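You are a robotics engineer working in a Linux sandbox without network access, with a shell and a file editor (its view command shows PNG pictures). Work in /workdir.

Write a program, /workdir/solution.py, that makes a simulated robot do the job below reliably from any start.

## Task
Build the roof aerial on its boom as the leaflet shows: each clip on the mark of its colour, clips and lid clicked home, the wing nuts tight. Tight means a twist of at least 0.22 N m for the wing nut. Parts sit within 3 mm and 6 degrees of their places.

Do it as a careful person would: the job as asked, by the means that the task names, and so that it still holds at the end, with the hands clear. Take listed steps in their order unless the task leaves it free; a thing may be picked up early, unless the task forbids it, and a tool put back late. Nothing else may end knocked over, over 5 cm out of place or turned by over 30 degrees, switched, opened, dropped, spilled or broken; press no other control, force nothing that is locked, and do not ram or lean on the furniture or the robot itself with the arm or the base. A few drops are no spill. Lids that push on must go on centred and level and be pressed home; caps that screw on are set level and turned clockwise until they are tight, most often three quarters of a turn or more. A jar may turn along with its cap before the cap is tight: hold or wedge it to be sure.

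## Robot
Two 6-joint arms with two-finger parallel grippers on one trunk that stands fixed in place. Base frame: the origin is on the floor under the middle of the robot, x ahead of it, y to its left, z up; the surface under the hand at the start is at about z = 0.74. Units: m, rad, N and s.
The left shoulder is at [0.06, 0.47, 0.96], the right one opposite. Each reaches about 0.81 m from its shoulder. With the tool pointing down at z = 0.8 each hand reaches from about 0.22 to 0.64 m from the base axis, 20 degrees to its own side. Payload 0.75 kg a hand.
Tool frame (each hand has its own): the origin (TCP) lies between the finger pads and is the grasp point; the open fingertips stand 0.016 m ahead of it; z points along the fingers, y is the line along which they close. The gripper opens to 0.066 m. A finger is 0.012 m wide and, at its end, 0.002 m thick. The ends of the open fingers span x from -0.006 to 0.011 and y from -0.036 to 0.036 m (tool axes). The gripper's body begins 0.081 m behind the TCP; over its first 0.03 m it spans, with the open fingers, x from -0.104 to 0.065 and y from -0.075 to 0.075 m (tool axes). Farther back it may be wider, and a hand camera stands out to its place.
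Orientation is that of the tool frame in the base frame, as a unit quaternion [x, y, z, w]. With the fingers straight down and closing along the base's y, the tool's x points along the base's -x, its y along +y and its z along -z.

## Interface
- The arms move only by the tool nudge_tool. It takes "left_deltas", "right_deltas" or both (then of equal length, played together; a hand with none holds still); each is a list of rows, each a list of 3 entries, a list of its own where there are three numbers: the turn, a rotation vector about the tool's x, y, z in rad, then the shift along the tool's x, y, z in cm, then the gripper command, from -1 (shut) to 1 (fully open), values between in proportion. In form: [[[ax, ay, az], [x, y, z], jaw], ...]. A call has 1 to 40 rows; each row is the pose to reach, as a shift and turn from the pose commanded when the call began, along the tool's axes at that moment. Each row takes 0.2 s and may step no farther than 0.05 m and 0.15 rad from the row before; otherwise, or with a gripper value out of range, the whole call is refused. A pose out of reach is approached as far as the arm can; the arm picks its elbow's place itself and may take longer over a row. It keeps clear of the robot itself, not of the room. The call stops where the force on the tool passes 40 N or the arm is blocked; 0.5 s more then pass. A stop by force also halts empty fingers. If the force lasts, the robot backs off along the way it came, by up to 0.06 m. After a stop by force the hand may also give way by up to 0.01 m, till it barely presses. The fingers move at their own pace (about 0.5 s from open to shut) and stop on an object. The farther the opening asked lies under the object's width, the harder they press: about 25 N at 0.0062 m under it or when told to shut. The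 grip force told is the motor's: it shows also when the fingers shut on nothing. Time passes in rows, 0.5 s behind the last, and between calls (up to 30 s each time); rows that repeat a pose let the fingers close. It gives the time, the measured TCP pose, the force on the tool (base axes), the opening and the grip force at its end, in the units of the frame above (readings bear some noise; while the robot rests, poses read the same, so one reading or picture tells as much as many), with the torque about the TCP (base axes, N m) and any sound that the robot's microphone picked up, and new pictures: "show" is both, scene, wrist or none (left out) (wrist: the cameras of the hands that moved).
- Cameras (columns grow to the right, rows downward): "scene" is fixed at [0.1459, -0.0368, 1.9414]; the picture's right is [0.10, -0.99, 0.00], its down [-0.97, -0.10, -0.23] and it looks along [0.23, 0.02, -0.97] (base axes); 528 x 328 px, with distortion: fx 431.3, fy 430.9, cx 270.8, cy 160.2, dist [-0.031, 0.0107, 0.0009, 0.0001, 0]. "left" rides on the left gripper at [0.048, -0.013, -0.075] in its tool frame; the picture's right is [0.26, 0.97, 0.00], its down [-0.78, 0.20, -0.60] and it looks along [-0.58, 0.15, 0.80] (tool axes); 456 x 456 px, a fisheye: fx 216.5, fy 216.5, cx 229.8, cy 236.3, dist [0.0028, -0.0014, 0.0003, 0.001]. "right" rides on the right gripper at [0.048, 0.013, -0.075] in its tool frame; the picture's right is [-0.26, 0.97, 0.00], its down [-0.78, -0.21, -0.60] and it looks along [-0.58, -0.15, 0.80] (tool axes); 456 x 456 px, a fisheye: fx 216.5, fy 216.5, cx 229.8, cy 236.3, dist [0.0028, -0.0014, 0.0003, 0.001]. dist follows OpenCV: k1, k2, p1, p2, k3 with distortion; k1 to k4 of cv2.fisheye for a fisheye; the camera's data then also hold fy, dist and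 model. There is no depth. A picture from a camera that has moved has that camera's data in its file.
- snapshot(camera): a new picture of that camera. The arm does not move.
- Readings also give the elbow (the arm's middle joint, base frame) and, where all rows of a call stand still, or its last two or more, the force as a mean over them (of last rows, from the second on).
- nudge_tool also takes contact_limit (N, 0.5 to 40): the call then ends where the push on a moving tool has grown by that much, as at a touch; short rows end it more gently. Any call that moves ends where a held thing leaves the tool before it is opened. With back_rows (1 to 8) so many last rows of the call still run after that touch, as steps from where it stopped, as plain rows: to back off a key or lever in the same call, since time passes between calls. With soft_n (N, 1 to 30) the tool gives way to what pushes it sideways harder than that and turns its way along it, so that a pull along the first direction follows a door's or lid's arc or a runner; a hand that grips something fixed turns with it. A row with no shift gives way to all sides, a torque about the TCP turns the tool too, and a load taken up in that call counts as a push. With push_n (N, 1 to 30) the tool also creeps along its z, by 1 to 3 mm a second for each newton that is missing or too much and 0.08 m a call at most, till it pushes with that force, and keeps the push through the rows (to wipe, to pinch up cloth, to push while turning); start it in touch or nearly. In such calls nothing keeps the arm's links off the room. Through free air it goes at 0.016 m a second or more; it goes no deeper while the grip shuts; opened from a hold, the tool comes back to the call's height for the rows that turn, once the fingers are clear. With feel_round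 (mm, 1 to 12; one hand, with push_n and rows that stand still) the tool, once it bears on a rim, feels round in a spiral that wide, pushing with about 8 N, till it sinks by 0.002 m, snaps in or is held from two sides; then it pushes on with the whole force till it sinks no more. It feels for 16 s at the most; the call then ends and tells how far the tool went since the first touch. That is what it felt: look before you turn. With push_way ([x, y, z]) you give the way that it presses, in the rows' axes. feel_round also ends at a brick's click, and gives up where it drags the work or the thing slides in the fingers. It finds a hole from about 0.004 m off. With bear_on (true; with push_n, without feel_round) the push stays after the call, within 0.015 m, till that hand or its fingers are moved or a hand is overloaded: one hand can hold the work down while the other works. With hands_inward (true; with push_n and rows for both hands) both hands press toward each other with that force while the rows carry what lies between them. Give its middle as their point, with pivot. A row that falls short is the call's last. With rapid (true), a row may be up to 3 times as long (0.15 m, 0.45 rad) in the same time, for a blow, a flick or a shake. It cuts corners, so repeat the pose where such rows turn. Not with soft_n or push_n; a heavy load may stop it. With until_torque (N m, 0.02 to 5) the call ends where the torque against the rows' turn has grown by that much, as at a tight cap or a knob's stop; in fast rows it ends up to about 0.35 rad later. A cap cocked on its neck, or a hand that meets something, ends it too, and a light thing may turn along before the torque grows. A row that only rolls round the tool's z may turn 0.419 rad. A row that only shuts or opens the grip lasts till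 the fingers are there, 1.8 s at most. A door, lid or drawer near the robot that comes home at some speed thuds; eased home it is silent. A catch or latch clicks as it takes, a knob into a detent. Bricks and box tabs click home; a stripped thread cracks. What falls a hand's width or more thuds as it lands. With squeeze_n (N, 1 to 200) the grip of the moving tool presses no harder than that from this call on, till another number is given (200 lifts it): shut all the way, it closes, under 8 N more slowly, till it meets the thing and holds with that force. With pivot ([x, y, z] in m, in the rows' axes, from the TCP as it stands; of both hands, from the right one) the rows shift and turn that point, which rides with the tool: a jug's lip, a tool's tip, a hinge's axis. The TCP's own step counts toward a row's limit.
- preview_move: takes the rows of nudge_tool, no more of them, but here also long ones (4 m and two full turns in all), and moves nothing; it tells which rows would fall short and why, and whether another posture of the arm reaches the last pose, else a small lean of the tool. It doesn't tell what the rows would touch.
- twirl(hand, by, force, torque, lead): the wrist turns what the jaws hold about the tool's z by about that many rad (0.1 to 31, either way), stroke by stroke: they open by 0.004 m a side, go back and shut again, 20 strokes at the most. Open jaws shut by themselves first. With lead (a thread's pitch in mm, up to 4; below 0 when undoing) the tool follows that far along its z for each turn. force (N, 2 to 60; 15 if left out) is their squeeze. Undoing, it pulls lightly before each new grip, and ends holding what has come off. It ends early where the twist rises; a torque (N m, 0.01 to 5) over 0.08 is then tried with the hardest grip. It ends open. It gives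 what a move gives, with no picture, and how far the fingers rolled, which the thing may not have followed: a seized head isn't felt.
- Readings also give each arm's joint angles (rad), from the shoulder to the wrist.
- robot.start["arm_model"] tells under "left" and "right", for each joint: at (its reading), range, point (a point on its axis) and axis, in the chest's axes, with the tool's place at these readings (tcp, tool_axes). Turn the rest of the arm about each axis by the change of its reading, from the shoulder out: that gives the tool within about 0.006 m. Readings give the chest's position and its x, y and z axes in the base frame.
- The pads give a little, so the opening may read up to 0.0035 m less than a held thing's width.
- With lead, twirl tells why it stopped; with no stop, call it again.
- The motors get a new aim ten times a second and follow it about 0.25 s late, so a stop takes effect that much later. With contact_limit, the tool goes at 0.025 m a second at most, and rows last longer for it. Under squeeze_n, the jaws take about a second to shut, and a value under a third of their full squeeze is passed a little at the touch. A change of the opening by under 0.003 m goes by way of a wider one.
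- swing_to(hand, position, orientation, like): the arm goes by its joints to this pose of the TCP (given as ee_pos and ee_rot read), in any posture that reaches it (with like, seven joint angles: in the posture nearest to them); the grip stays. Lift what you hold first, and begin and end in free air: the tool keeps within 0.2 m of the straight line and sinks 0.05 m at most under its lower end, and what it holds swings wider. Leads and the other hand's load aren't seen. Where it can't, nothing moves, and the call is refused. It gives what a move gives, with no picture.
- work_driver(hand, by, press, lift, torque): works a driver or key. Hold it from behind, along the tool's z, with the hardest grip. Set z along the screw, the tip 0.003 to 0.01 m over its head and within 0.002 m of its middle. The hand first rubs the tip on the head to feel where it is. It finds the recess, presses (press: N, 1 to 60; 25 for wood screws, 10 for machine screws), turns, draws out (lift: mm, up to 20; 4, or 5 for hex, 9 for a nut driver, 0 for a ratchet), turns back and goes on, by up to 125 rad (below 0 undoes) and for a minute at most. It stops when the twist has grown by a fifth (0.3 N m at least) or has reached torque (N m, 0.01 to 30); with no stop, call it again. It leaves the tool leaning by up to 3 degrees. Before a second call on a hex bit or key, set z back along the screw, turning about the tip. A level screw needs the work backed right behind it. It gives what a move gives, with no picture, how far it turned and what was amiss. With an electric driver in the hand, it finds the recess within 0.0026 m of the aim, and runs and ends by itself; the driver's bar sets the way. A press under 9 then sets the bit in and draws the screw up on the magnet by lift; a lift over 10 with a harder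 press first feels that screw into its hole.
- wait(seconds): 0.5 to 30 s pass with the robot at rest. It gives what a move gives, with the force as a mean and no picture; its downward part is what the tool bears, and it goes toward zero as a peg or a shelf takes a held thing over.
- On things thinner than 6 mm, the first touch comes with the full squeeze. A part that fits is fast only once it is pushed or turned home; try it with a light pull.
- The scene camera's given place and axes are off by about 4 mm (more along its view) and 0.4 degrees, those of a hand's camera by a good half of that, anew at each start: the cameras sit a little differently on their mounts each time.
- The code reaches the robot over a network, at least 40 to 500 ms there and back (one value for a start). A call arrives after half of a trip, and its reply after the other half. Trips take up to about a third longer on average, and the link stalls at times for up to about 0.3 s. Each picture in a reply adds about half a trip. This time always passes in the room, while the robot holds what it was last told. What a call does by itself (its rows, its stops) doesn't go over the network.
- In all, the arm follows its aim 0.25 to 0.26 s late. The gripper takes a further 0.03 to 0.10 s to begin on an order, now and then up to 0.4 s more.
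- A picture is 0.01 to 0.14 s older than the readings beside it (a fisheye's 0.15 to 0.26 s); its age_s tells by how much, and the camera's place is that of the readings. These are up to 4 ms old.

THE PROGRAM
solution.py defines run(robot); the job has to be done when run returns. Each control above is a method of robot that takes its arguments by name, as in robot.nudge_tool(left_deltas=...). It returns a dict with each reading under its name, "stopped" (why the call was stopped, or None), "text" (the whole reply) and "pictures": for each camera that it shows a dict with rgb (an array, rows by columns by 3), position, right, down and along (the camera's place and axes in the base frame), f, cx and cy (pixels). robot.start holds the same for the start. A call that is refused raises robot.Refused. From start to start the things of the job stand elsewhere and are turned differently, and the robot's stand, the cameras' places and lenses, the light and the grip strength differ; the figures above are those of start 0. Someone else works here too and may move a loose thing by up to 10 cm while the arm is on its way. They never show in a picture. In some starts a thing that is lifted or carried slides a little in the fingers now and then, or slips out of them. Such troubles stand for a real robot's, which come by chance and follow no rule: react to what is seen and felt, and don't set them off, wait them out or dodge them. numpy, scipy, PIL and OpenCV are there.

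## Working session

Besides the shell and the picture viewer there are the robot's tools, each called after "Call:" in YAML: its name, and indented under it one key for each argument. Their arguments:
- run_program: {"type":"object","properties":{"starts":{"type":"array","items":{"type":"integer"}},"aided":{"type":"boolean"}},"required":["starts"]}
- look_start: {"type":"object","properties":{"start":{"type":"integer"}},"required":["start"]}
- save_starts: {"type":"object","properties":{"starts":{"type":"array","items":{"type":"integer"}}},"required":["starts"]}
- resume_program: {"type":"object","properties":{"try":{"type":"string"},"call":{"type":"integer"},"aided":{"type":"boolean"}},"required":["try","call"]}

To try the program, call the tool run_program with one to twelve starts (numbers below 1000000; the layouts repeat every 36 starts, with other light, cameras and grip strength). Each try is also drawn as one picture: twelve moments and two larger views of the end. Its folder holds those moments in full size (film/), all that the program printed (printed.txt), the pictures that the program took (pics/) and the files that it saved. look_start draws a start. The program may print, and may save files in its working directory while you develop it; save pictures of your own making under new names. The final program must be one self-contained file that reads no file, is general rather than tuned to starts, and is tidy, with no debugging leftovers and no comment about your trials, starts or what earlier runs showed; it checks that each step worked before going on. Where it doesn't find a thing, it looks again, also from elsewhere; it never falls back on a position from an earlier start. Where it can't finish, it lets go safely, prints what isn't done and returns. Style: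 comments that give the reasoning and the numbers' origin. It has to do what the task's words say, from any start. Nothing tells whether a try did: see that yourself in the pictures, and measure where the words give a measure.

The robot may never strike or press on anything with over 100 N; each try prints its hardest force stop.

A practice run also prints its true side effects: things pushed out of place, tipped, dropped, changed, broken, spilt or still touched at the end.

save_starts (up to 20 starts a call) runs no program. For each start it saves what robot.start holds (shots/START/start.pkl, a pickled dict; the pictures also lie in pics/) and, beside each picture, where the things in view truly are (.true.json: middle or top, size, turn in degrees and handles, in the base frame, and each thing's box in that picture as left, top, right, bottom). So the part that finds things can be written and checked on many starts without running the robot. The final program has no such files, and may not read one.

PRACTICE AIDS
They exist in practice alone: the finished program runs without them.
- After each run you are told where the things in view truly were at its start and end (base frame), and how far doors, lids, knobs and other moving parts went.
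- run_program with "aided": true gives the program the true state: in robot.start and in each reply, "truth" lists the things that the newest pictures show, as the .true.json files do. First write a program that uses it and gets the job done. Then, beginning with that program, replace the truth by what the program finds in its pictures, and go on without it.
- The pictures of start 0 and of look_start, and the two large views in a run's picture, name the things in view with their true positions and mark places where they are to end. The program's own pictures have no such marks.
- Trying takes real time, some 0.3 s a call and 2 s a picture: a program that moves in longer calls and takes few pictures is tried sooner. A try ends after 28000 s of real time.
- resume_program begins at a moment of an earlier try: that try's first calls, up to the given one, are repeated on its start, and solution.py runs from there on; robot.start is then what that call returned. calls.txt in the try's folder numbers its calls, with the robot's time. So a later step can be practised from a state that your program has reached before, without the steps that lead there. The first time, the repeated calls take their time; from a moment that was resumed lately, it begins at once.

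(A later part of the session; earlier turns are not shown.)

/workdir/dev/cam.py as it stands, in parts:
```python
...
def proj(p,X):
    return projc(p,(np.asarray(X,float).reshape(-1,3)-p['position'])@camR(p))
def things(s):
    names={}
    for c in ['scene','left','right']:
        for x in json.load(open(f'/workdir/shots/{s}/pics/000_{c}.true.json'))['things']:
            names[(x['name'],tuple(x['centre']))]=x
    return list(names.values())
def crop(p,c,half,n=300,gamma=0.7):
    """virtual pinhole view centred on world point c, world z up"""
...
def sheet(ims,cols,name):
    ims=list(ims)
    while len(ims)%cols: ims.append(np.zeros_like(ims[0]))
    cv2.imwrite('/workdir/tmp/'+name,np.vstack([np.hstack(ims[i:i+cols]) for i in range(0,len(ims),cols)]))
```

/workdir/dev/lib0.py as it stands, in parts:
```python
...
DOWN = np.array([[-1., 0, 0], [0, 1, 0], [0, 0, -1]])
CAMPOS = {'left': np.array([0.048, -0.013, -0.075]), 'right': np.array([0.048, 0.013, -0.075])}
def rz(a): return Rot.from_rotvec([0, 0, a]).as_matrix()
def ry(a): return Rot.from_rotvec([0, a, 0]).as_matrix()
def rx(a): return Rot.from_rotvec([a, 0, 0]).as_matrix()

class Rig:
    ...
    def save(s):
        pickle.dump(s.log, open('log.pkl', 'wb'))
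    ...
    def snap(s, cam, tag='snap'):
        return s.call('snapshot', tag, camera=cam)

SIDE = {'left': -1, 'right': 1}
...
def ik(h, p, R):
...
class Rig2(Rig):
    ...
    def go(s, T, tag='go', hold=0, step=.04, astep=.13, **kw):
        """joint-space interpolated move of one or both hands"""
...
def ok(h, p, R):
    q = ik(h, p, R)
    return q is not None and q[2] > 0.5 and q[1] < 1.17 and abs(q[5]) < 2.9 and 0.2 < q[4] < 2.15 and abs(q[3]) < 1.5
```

View /workdir/tmp/a.png

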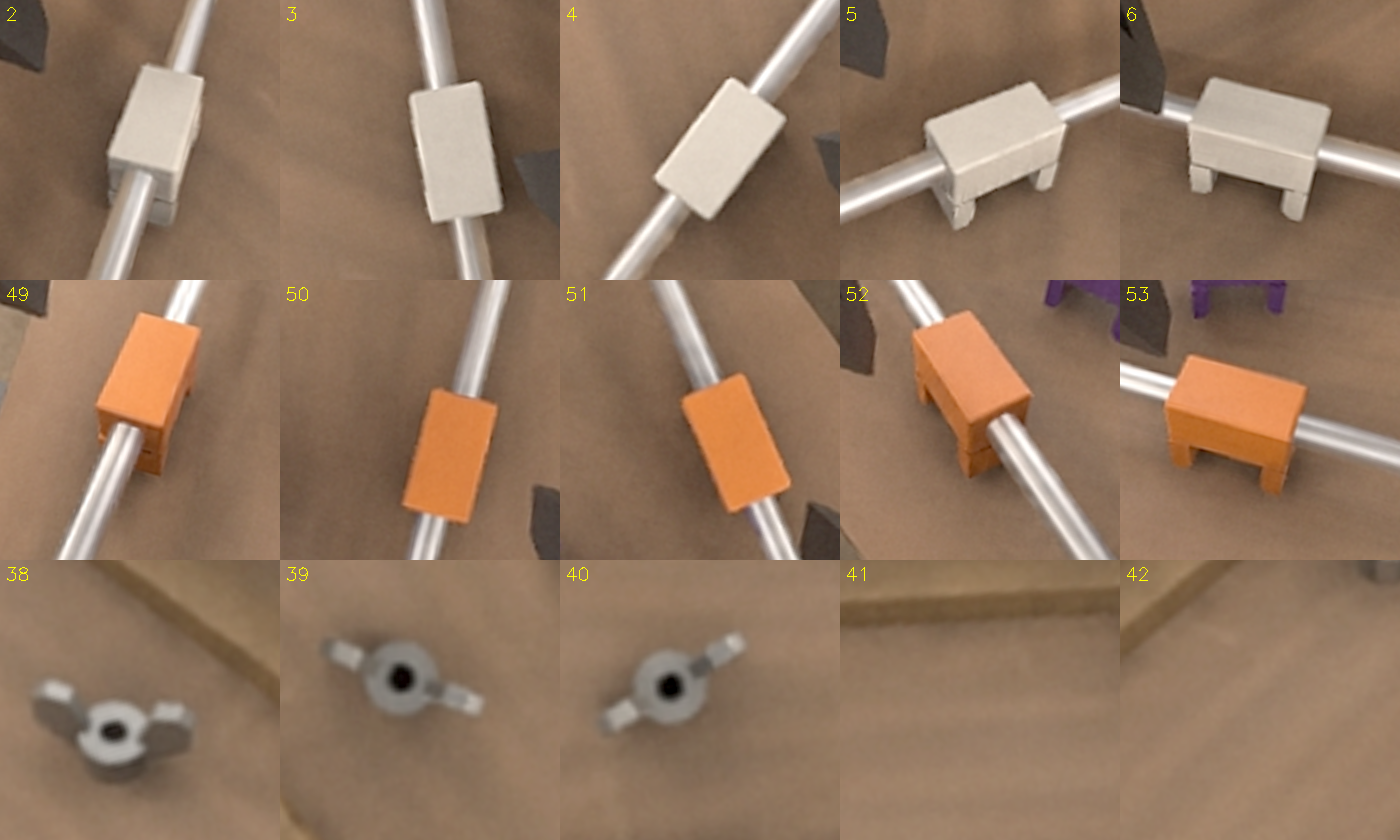

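View /workdir/tmp/b.png

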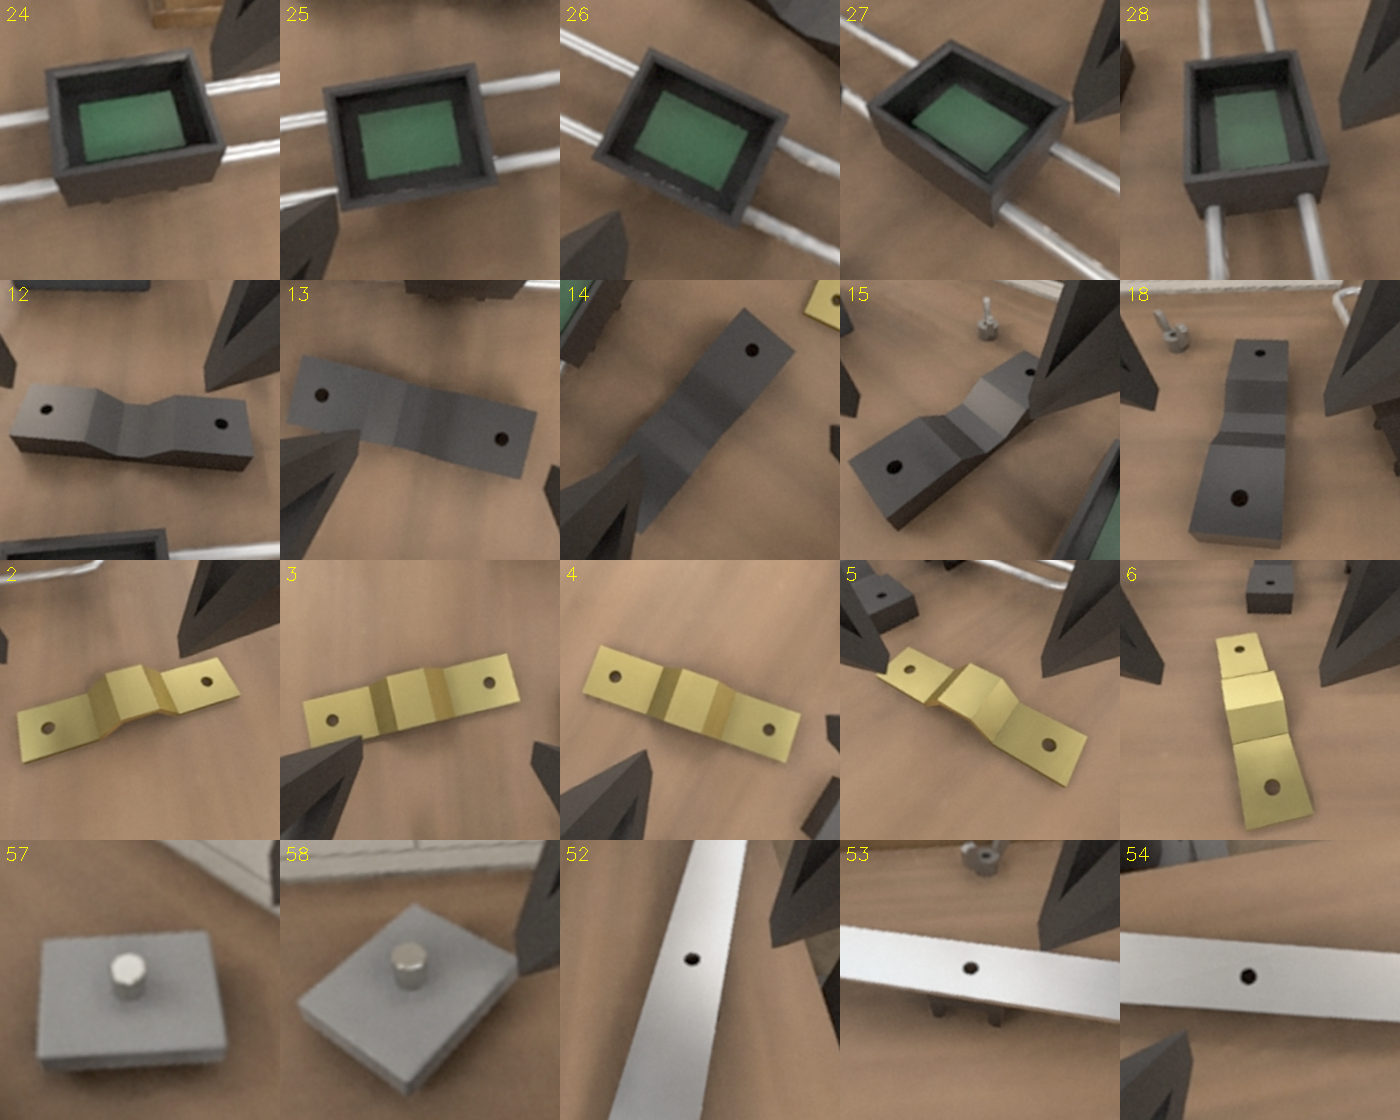

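```bash
cd /workdir && cat > dev/e4.py <<'EOF'

def run(robot):
    g = Rig2(robot)
    T = {}
    for t in robot.start['truth']: T.setdefault(t['name'], t)
    def viewer(h):
        s = SIDE[h]
        R = np.array([[0, 0, 1.], [s, 0, 0], [0, s, 0]]).T
        p = np.array([0.36, -0.03 * s, 1.0]) - R @ CAMPOS[h]
        print(ik(h, p, R))
        g.go({h: (p - [0, 0.1 * s, 0], R)}); g.go({h: (p, R)})
    def show(h, v, name, dyaw, z, sq=200):
        s = SIDE[h]; t = T[name]; c = np.array(t['centre']); c[2] = z
        yaw = (np.radians(t['yaw']) + dyaw + np.pi / 2) % np.pi - np.pi / 2
        R = rz(yaw) @ DOWN
        for tilt in (0, .1, .2, .3, .4):
            R = rz(yaw) @ ry(-tilt) @ DOWN
            if ok(h, c, R) and ok(h, c + [0, 0, .1], R): break
        g.go({h: (c + [0, 0, .1], R)}); g.go({h: (c + [0, 0, .04], R)}, 'above ' + name, hold=2, show='wrist'); g.go({h: (c, R)}, 'at ' + name, hold=2, step=.02, show='wrist')
        g.jaw[h] = -1.
        o = g.go({h: (c, R)}, 'shut ' + name, hold=4, show='wrist')
        print(name, tilt, o[h + '_ee_pos'], o[h + '_grip_width'], o[h + '_finger_force'])
        g.go({h: (c + [0, 0, .1], R)}, 'lift ' + name, hold=2, show='wrist')
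        g.go({h: (np.array([0.36, -0.15 * s, 1.02]), DOWN)})
        g.go({h: (np.array([0.36, -0.055 * s, 1.01]), DOWN)}, hold=2)
        g.snap(v, 'side ' + name)
        g.go({h: (np.array([0.36, -0.055 * s, 1.01]), rx(0.7 * s) @ DOWN)}, hold=2)
        g.snap(v, 'half ' + name)
        g.go({h: (np.array([0.36, -0.055 * s, 1.01]), rx(1.2 * s) @ DOWN)}, hold=2)
        g.snap(v, 'under ' + name)
        g.go({h: (np.array([0.36, -0.15 * s, 1.02]), DOWN)})
        g.go({h: (c + [0, 0, .1], R)}); g.go({h: (c, R)}, step=.02)
        g.jaw[h] = 1.
        g.go({h: (c, R)}, hold=3); g.go({h: (c + [0, 0, .1], R)})
    try:
        g.go({'left': (np.array([0.4, 0.3, 0.95]), DOWN)})
        viewer('right')
        show('left', 'right', 'folded dipole', np.pi / 2, 0.768)
        show('left', 'right', 'dipole lid', np.pi / 2, 0.755)
        show('left', 'right', 'mast saddle', 0, 0.755)
        show('left', 'right', 'mast strap', 0, 0.755)
        show('left', 'right', 'flat reflector', np.pi / 2, 0.76)
        show('left', 'right', 'wing nut', np.pi / 2, 0.755)
        g.go({'right': (g.cmd['right'][0] - [0, .1, 0], g.cmd['right'][1])})
        g.go({'right': (np.array([0.4, -0.3, 0.95]), DOWN)})
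        viewer('left')
        show('right', 'left', 'white director', np.pi / 2, 0.762)
    finally:
        g.save()
EOF
cat dev/lib0.py dev/e4.py > solution.py
```

```text
(no output)
```

Call:
run_program:
  starts: [0]
  aided: true

```text
start 0: the program ran to its end; ended at 219 s after 126 calls; force stops 0; side effects: none; picture: runs/007_start0/film.png
truly, at the start (base frame, m): flat reflector middle [0.34, 0.206, 0.75], turned -15.0 degrees; mast saddle middle [0.536, 0.501, 0.748], turned -5.0 degrees; mast strap middle [0.4, 0.517, 0.747], turned -169.0 degrees; red director middle [0.552, -0.362, 0.753], turned -3.0 degrees; orange director middle [0.327, -0.193, 0.753], turned -11.0 degrees; yellow director middle [0.658, -0.227, 0.753], turned 104.0 degrees; green director middle [0.557, -0.101, 0.753], turned -151.0 degrees; blue director middle [0.675, -0.367, 0.753], turned 54.0 degrees; purple director middle [0.397, -0.181, 0.753], turned 178.0 degrees; white director middle [0.452, -0.434, 0.753], turned 122.0 degrees; folded dipole middle [0.525, 0.422, 0.758], turned -84.0 degrees; dipole lid middle [0.568, 0.16, 0.752], turned -131.0 degrees; wing nut middle [0.425, 0.25, 0.751], turned 122.0 degrees; wing nut middle [0.709, 0.36, 0.751], turned -36.0 degrees; wing nut middle [0.607, 0.555, 0.751], turned 47.0 degrees; aerial boom middle [0.485, 0.06, 0.792], turned -90.0 degrees
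truly, at the end (base frame, m): flat reflector middle [0.345, 0.205, 0.75], turned -18.0 degrees; mast saddle middle [0.536, 0.496, 0.748], turned -7.0 degrees; mast strap middle [0.401, 0.512, 0.747], turned -172.0 degrees; red director middle [0.552, -0.362, 0.753], turned -3.0 degrees; orange director middle [0.327, -0.193, 0.753], turned -11.0 degrees; yellow director middle [0.658, -0.227, 0.753], turned 104.0 degrees; green director middle [0.557, -0.101, 0.753], turned -151.0 degrees; blue director middle [0.675, -0.367, 0.753], turned 54.0 degrees; purple director middle [0.397, -0.181, 0.753], turned 178.0 degrees; white director middle [0.451, -0.434, 0.753], turned 125.0 degrees; folded dipole middle [0.527, 0.418, 0.758], turned -86.0 degrees; dipole lid middle [0.566, 0.158, 0.752], turned -131.0 degrees; wing nut middle [0.428, 0.244, 0.751], turned 119.0 degrees; wing nut middle [0.709, 0.36, 0.751], turned -36.0 degrees; wing nut middle [0.607, 0.555, 0.751], turned 47.0 degrees; aerial boom middle [0.485, 0.06, 0.792], turned -90.0 degrees
[0.83235018 0.61188331 1.77774188 2.24697652 1.04124523 0.56188087]
folded dipole 0 [0.5277, 0.4187, 0.7729] 0.0396 24.6
dipole lid 0.1 [0.5699, 0.1569, 0.7624] 0.0391 24.5
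mast saddle 0 [0.5383, 0.4974, 0.7581] 0.0312 25.1
mast strap 0 [0.4033, 0.5128, 0.7576] 0.024 24.5
flat reflector 0 [0.3434, 0.2017, 0.7674] 0.0257 24.7
wing nut 0 [0.4268, 0.2452, 0.7612] 0.0331 24.8
[0.83235018 0.61188331 1.77774188 2.24697652 1.04124523 0.56188087]
white director 0 [0.4562, -0.4313, 0.7665] 0.0149 25.0
```

```bash
cd /workdir/dev && python3 -c "
from cam import *
L=pickle.load(open('../runs/007_start0/log.pkl','rb'))
S=[];last=None;G=[]
for i,(tag,kw,o) in enumerate(L):
    if 'left_ee_pos' in o: last=o
    w=tag.split()[0]
    if w in('side','under'):
        v=kw['camera']; h='left' if v=='right' else 'right'
        c=np.array(last[h+'_ee_pos'])+Rot.from_quat(last[h+'_ee_rot']).as_matrix()[:,2]*0.008
        im=crop(o['pictures'][v],c,0.065 if 'mast' in tag else 0.034,n=380,gamma=0.5); cv2.putText(im,str(i)+tag,(5,20),0,.6,(0,255,255),1); S.append(im)
    if w=='lift':
        G.append(list(o['pictures'].values())[0]['rgb'][::-1,::-1,::-1][90:400,60:400])
print(o.keys(), [x[2].keys() for x in L if x[0].startswith('side')][0])
sheet(S,4,'a.png'); sheet(G,4,'b.png')
"
```

```text
dict_keys(['stopped', 'text', 'clock', 'left_ee_pos', 'left_ee_rot', 'left_contact_force', 'left_torque', 'left_grip_width', 'left_finger_force', 'left_joint angles', 'left_elbow', 'right_ee_pos', 'right_ee_rot', 'right_contact_force', 'right_torque', 'right_grip_width', 'right_finger_force', 'right_joint angles', 'right_elbow', "right joints allow a turn about the tool's z of", 'chest position', 'chest axes', 'truth', 'pictures']) dict_keys(['stopped', 'text', 'taken', 'truth', 'pictures'])
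```

View /workdir/tmp/a.png

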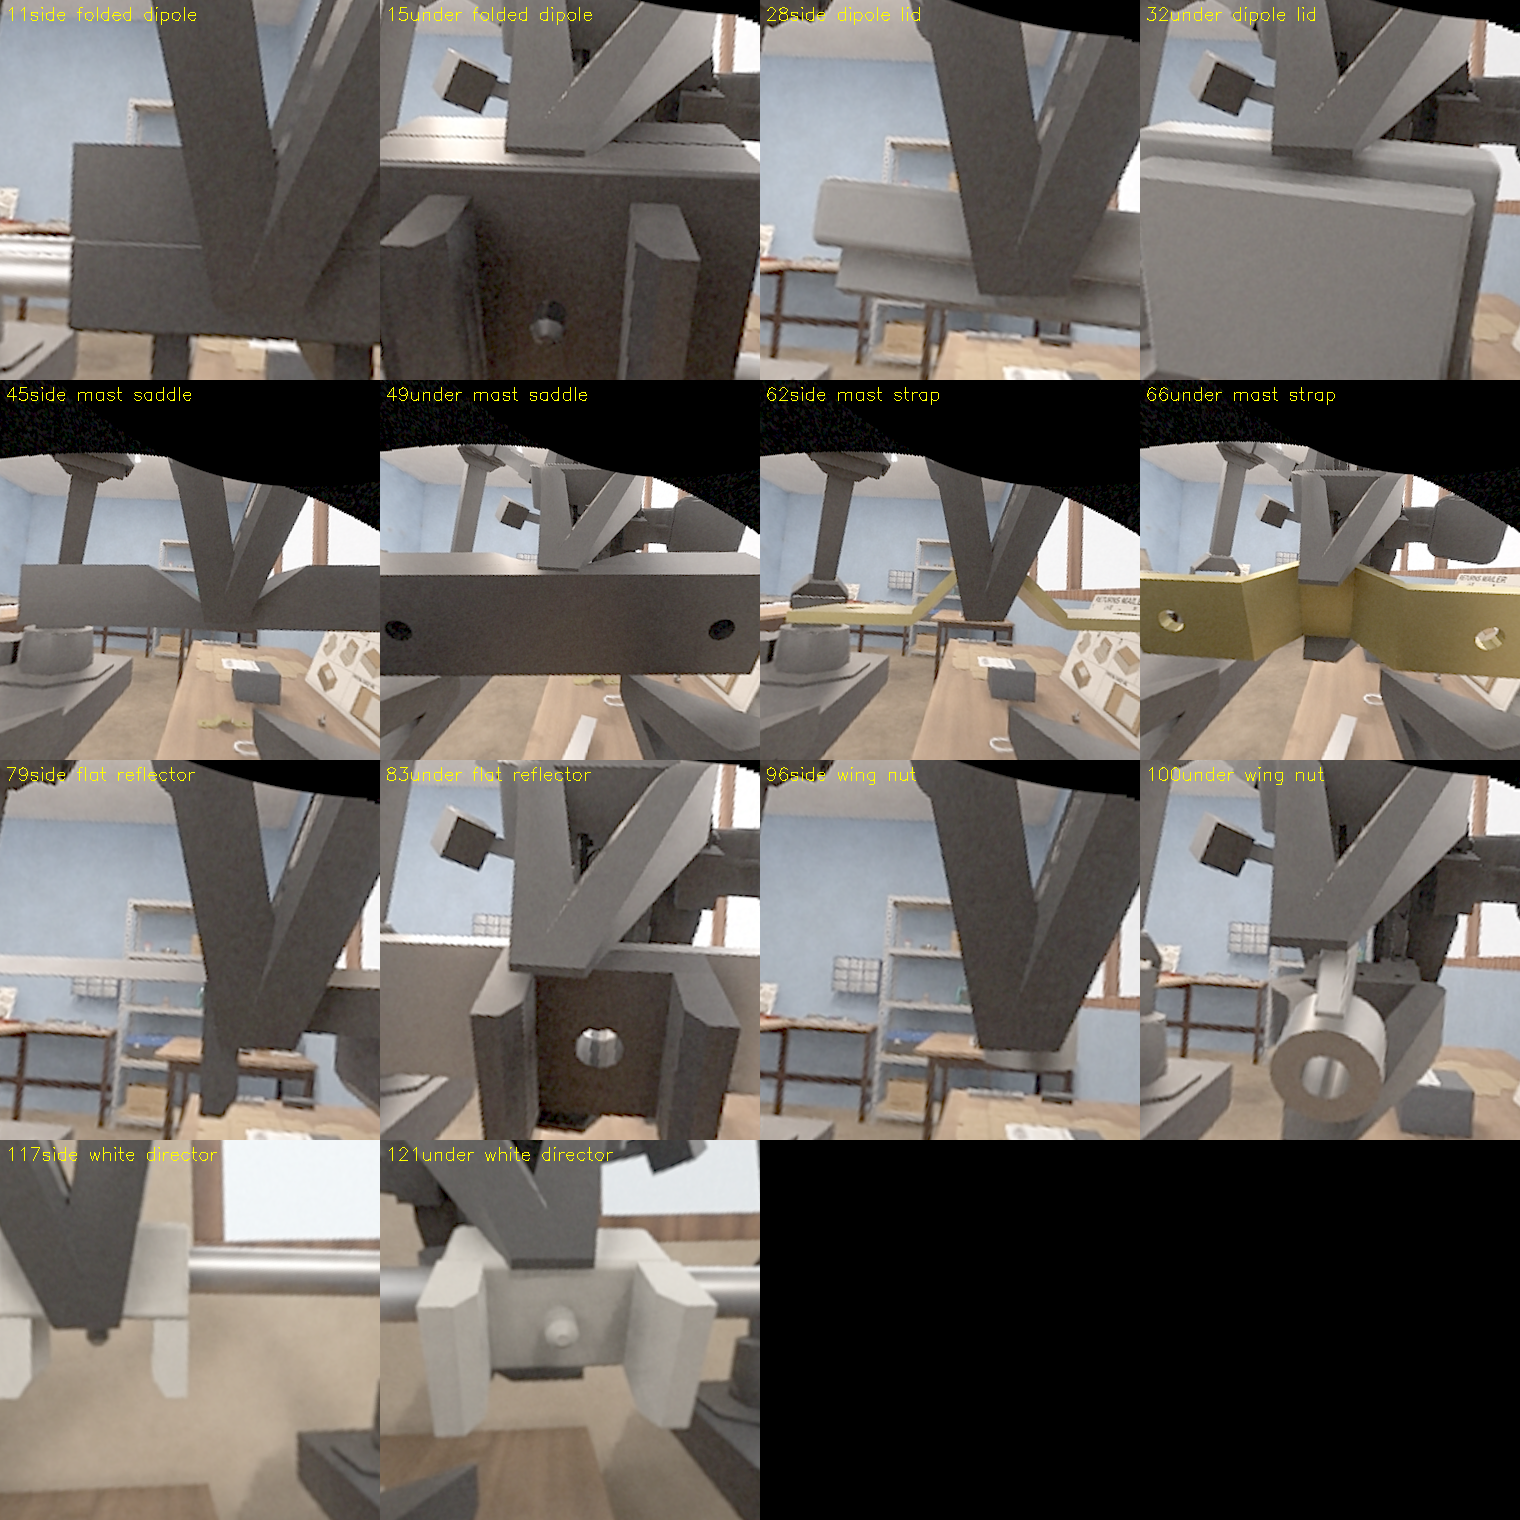

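View /workdir/tmp/b.png

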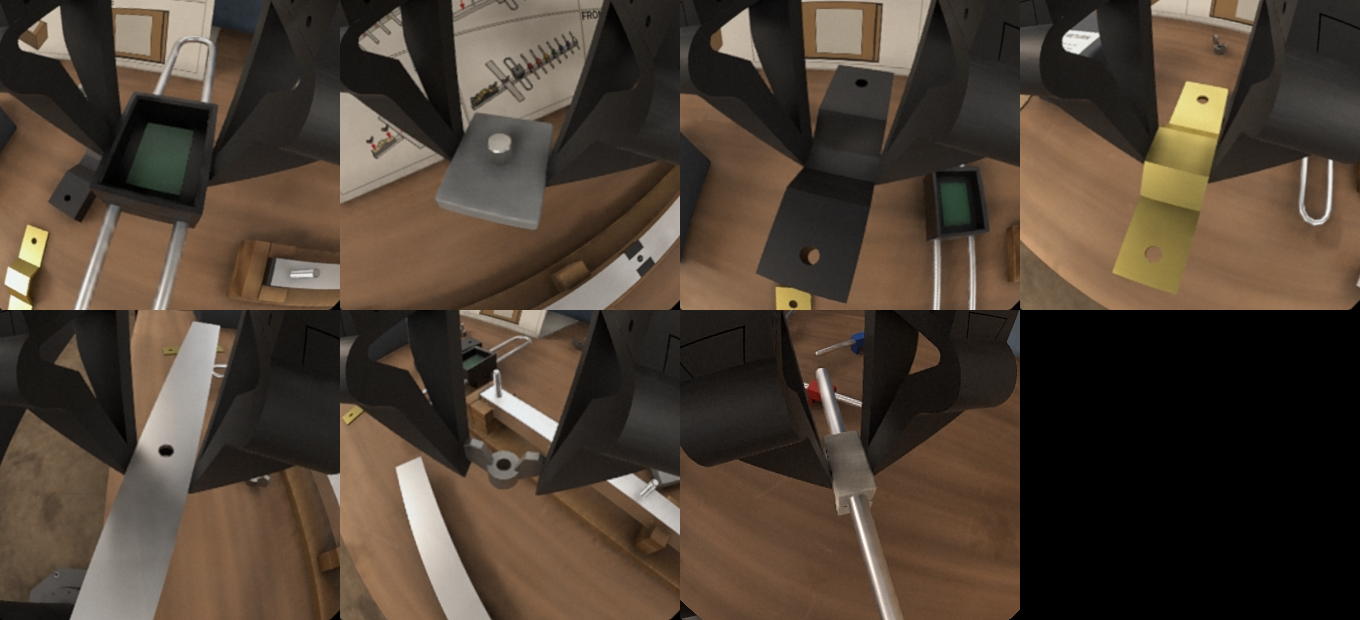

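```bash
cd /workdir
cd dev && python3 -c "
from cam import *
S=[]
for s in range(1,36,2):
    h='left' if s%4==1 else 'right'
    im=cv2.imread(f'../shots/{s}/pics/000_{h}.png')[40:290,90:380].copy(); cv2.putText(im,str(s),(5,20),0,.6,(0,255,255),1); S.append(im)
sheet(S,6,'a.png')
"
```

```text
(no output)
```

View /workdir/tmp/a.png

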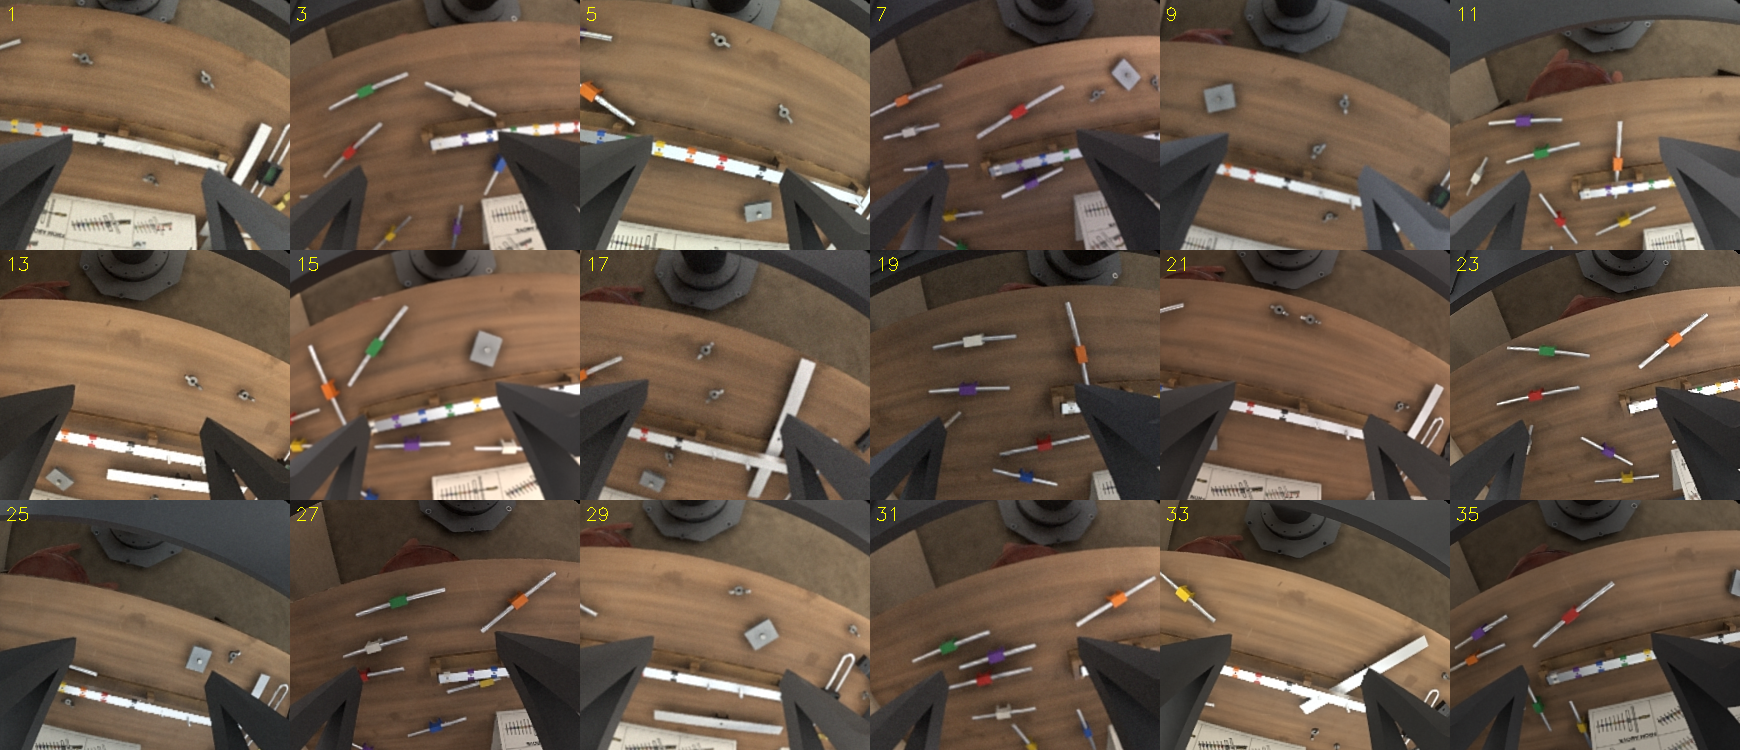

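```bash
cd /workdir/dev && cat > lay.py <<'EOF'
from cam import *
import sys
COL={'red':(0,0,255),'orange':(0,128,255),'yellow':(0,220,220),'green':(0,160,0),'blue':(255,0,0),'purple':(200,0,160),'white':(150,150,150)}
def draw(s,k=280):
    im=np.full((int(.62*k),int(1.42*k),3),255,np.uint8)
    P=lambda x,y:(int((0.78-y)*k*8),int((0.84-x)*k*8))
    for sg in (1,-1):
        cv2.circle(im,P(.06,.47*sg),int(.585*k*8),(200,220,200),1,cv2.LINE_AA,3)
    for t in things(s):
        c=np.array(t['centre'][:2]); a=np.radians(t['yaw']); R=np.array([[np.cos(a),-np.sin(a)],[np.sin(a),np.cos(a)]])
        pts=c+(np.array([[1,1],[1,-1],[-1,-1],[-1,1]])*np.array(t['size'][:2])/2)@R.T
        cv2.polylines(im,[np.array([P(*p) for p in pts])],True,COL.get(t['name'].split()[0],(0,0,0)),1,cv2.LINE_AA,3)
        if 'boom' in t['name']:
            cv2.line(im,P(c[0]+.155,c[1]+.23),P(c[0]+.155,c[1]-.19),(120,120,220),1,cv2.LINE_AA,3)
    cv2.putText(im,str(s),(5,15),0,.5,(0,0,0),1); im[-1]=0; im[:,-1]=0
    return im
if __name__=='__main__': sheet([draw(s) for s in range(36)],4,'a.png')
EOF
python3 lay.py
```

```text
(no output)
```

View /workdir/tmp/a.png

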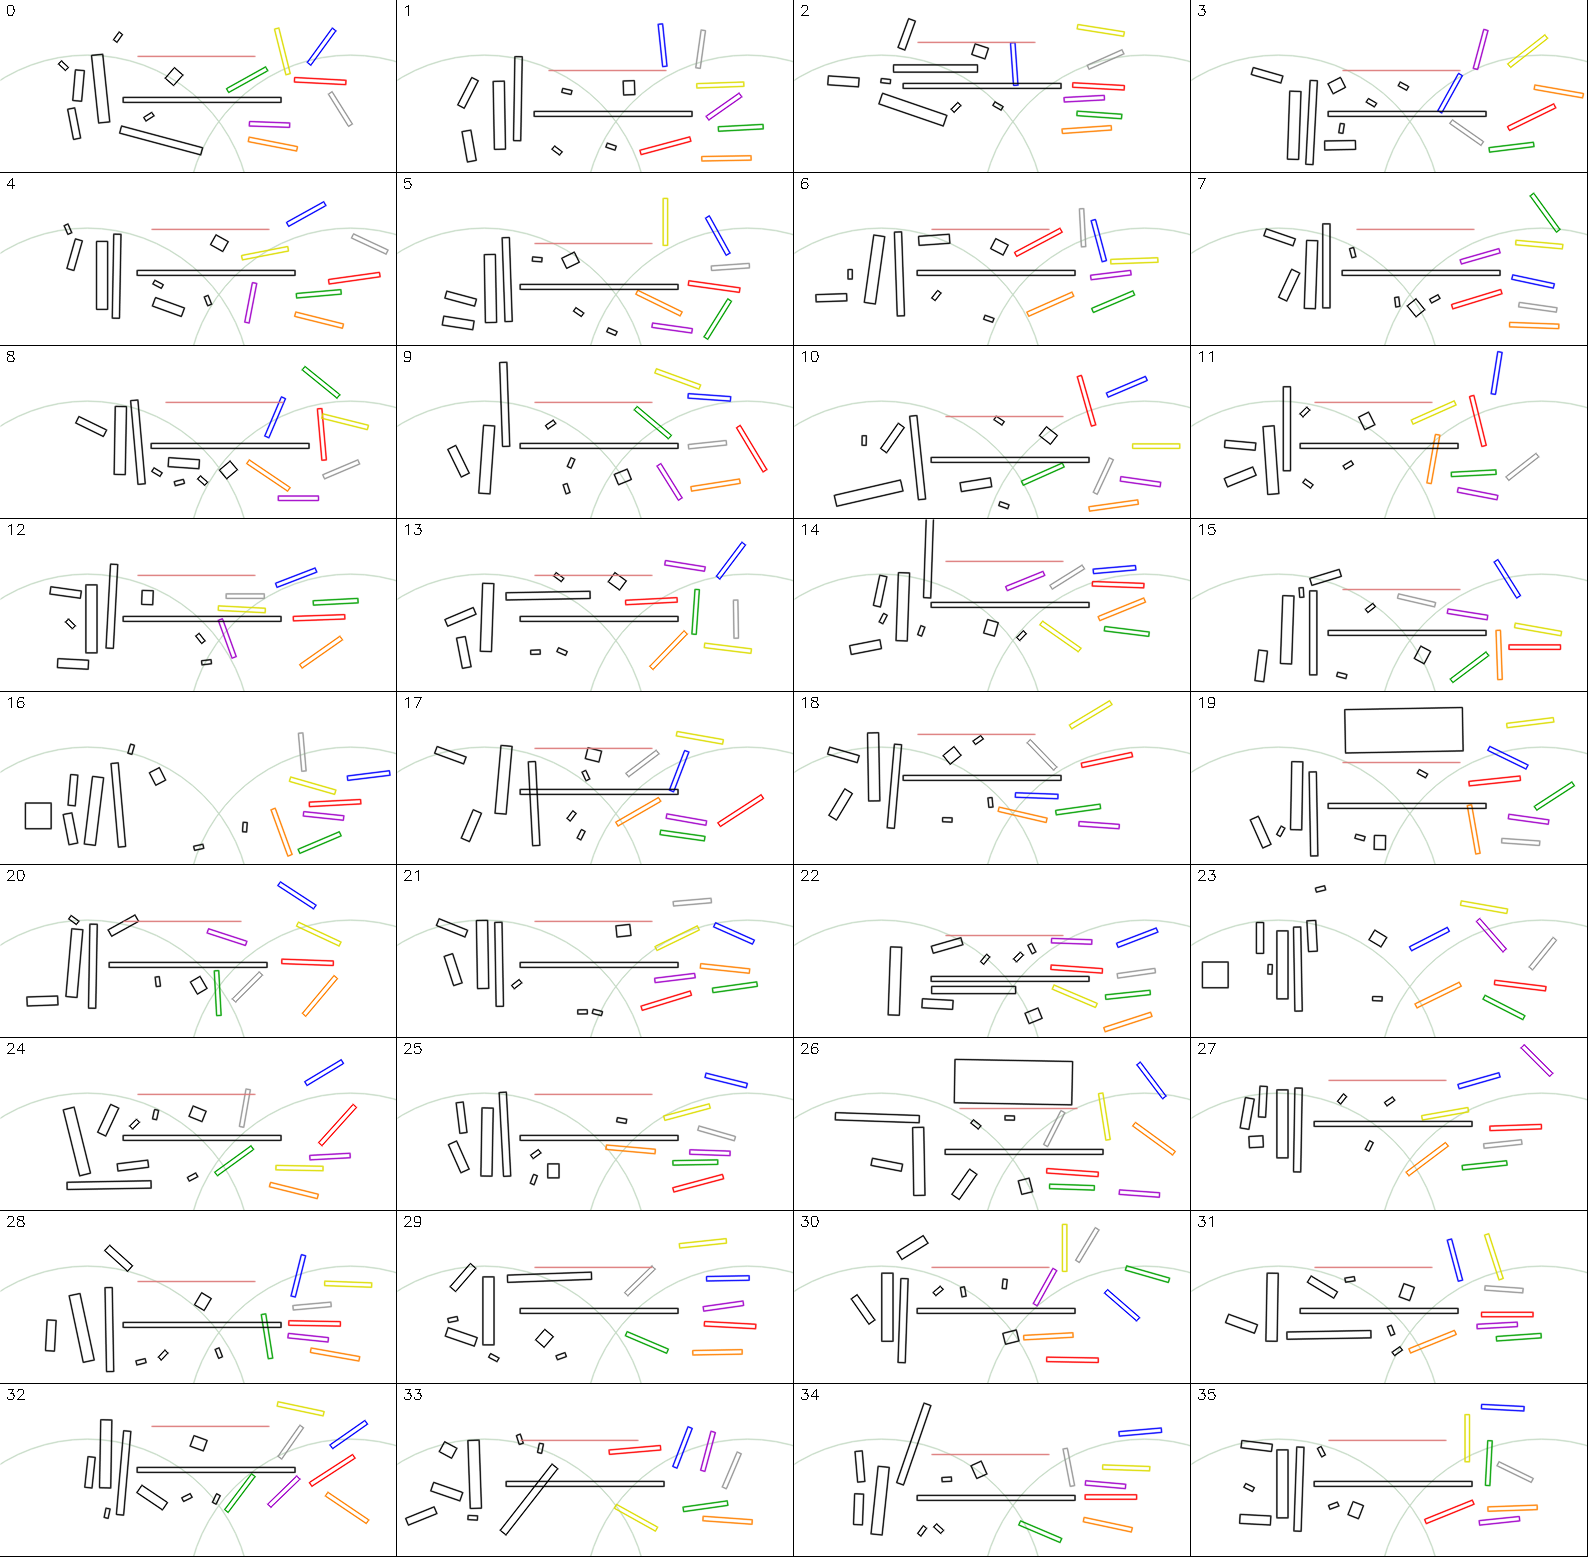

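```bash
cd /workdir/dev && cat >> cam.py <<'EOF'
def ortho(p,z,x0,x1,y0,y1,k=3000,gamma=0.7):
    xs=np.arange(x1,x0,-1/k); ys=np.arange(y1,y0,-1/k); Y,X=np.meshgrid(ys,xs)
    uv=proj(p,np.c_[X.ravel(),Y.ravel(),np.full(X.size,z)]).reshape(*X.shape,2).astype(np.float32)
    im=cv2.remap(p['rgb'],uv[...,0],uv[...,1],cv2.INTER_CUBIC)
    return (255*(im/255.)**gamma).astype(np.uint8)[...,::-1].copy()
EOF
python3 -c "
from cam import *
L=pickle.load(open('../runs/006_start0/log.pkl','rb'))
S=[]
for i,(tag,kw,o) in enumerate(L):
    if isinstance(tag,dict):
        for h,n in tag.items():
            if n=='boom' and h in o['pictures']: print(i,h,o['pictures'][h]['position'].round(3),end='; ')
def f(i,h):
    im=ortho(L[i][2]['pictures'][h],0.788,0.45,0.52,-0.245,0.365)
    for y in range(-300,301,10):
        u=int((0.365-0.06-y/1000)*3000); cv2.line(im,(u,0),(u,12 if y%50==0 else 5),(0,255,255),1)
        if y%50==0: cv2.putText(im,str(y),(u-15,25),0,.4,(0,255,255),1)
    return im
import itertools
c=[(i,h,o['pictures'][h]['position']) for i,(tag,kw,o) in enumerate(L) if isinstance(tag,dict) for h,n in tag.items() if n=='boom' and h in o['pictures']]
for y in (0.29,0.13,-0.05,-0.2):
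    i,h,p=min(c,key=lambda e:abs(e[2][0]-0.485)+abs(e[2][1]-y)); S.append(f(i,h)); print(i,h)
sheet(S,1,'a.png')
"
```

```text
61 right [ 0.487 -0.128  0.902]; 64 left [0.565 0.3   0.915]; 64 right [ 0.483 -0.206  0.912]; 65 left [0.476 0.298 0.928]; 65 right [ 0.494 -0.2    0.927]; 66 left [0.486 0.292 0.941]; 66 right [ 0.417 -0.201  0.883]; 67 left [0.487 0.376 0.897]; 67 right [ 0.485 -0.267  0.898]; 68 left [0.407 0.3   0.9  ]; 68 right [ 0.485 -0.192  0.926]; 69 left [0.493 0.299 0.94 ]; 69 right [ 0.477 -0.2    0.912]; 70 left [0.485 0.307 0.927]; 70 right [ 0.552 -0.202  0.898]; 71 left [0.478 0.222 0.912]; 71 right [ 0.478 -0.12   0.908]; 72 left [0.48  0.122 0.912]; 72 right [ 0.486 -0.187  0.898]; 73 left [0.485 0.207 0.925]; 73 right [ 0.416 -0.121  0.88 ]; 74 left [0.495 0.199 0.941]; 74 right [ 0.483 -0.127  0.909]; 75 left [0.406 0.201 0.899]; 75 right [ 0.487 -0.052  0.898]; 76 left [0.487 0.277 0.911]; 76 right [ 0.483 -0.057  0.906]; 77 left [0.486 0.192 0.94 ]; 77 right [ 0.417 -0.05   0.897]; 78 left [0.476 0.2   0.926]; 78 right [ 0.486 -0.117  0.897]; 79 left [0.564 0.202 0.912]; 79 right [ 0.476 -0.05   0.905]; 80 left [0.49  0.137 0.919]; 81 left [0.487 0.198 0.912]; 82 left [0.407 0.12  0.896]; 83 left [0.484 0.127 0.924]; 84 left [0.48  0.042 0.913]; 66 left
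83 left
75 right
64 right
```

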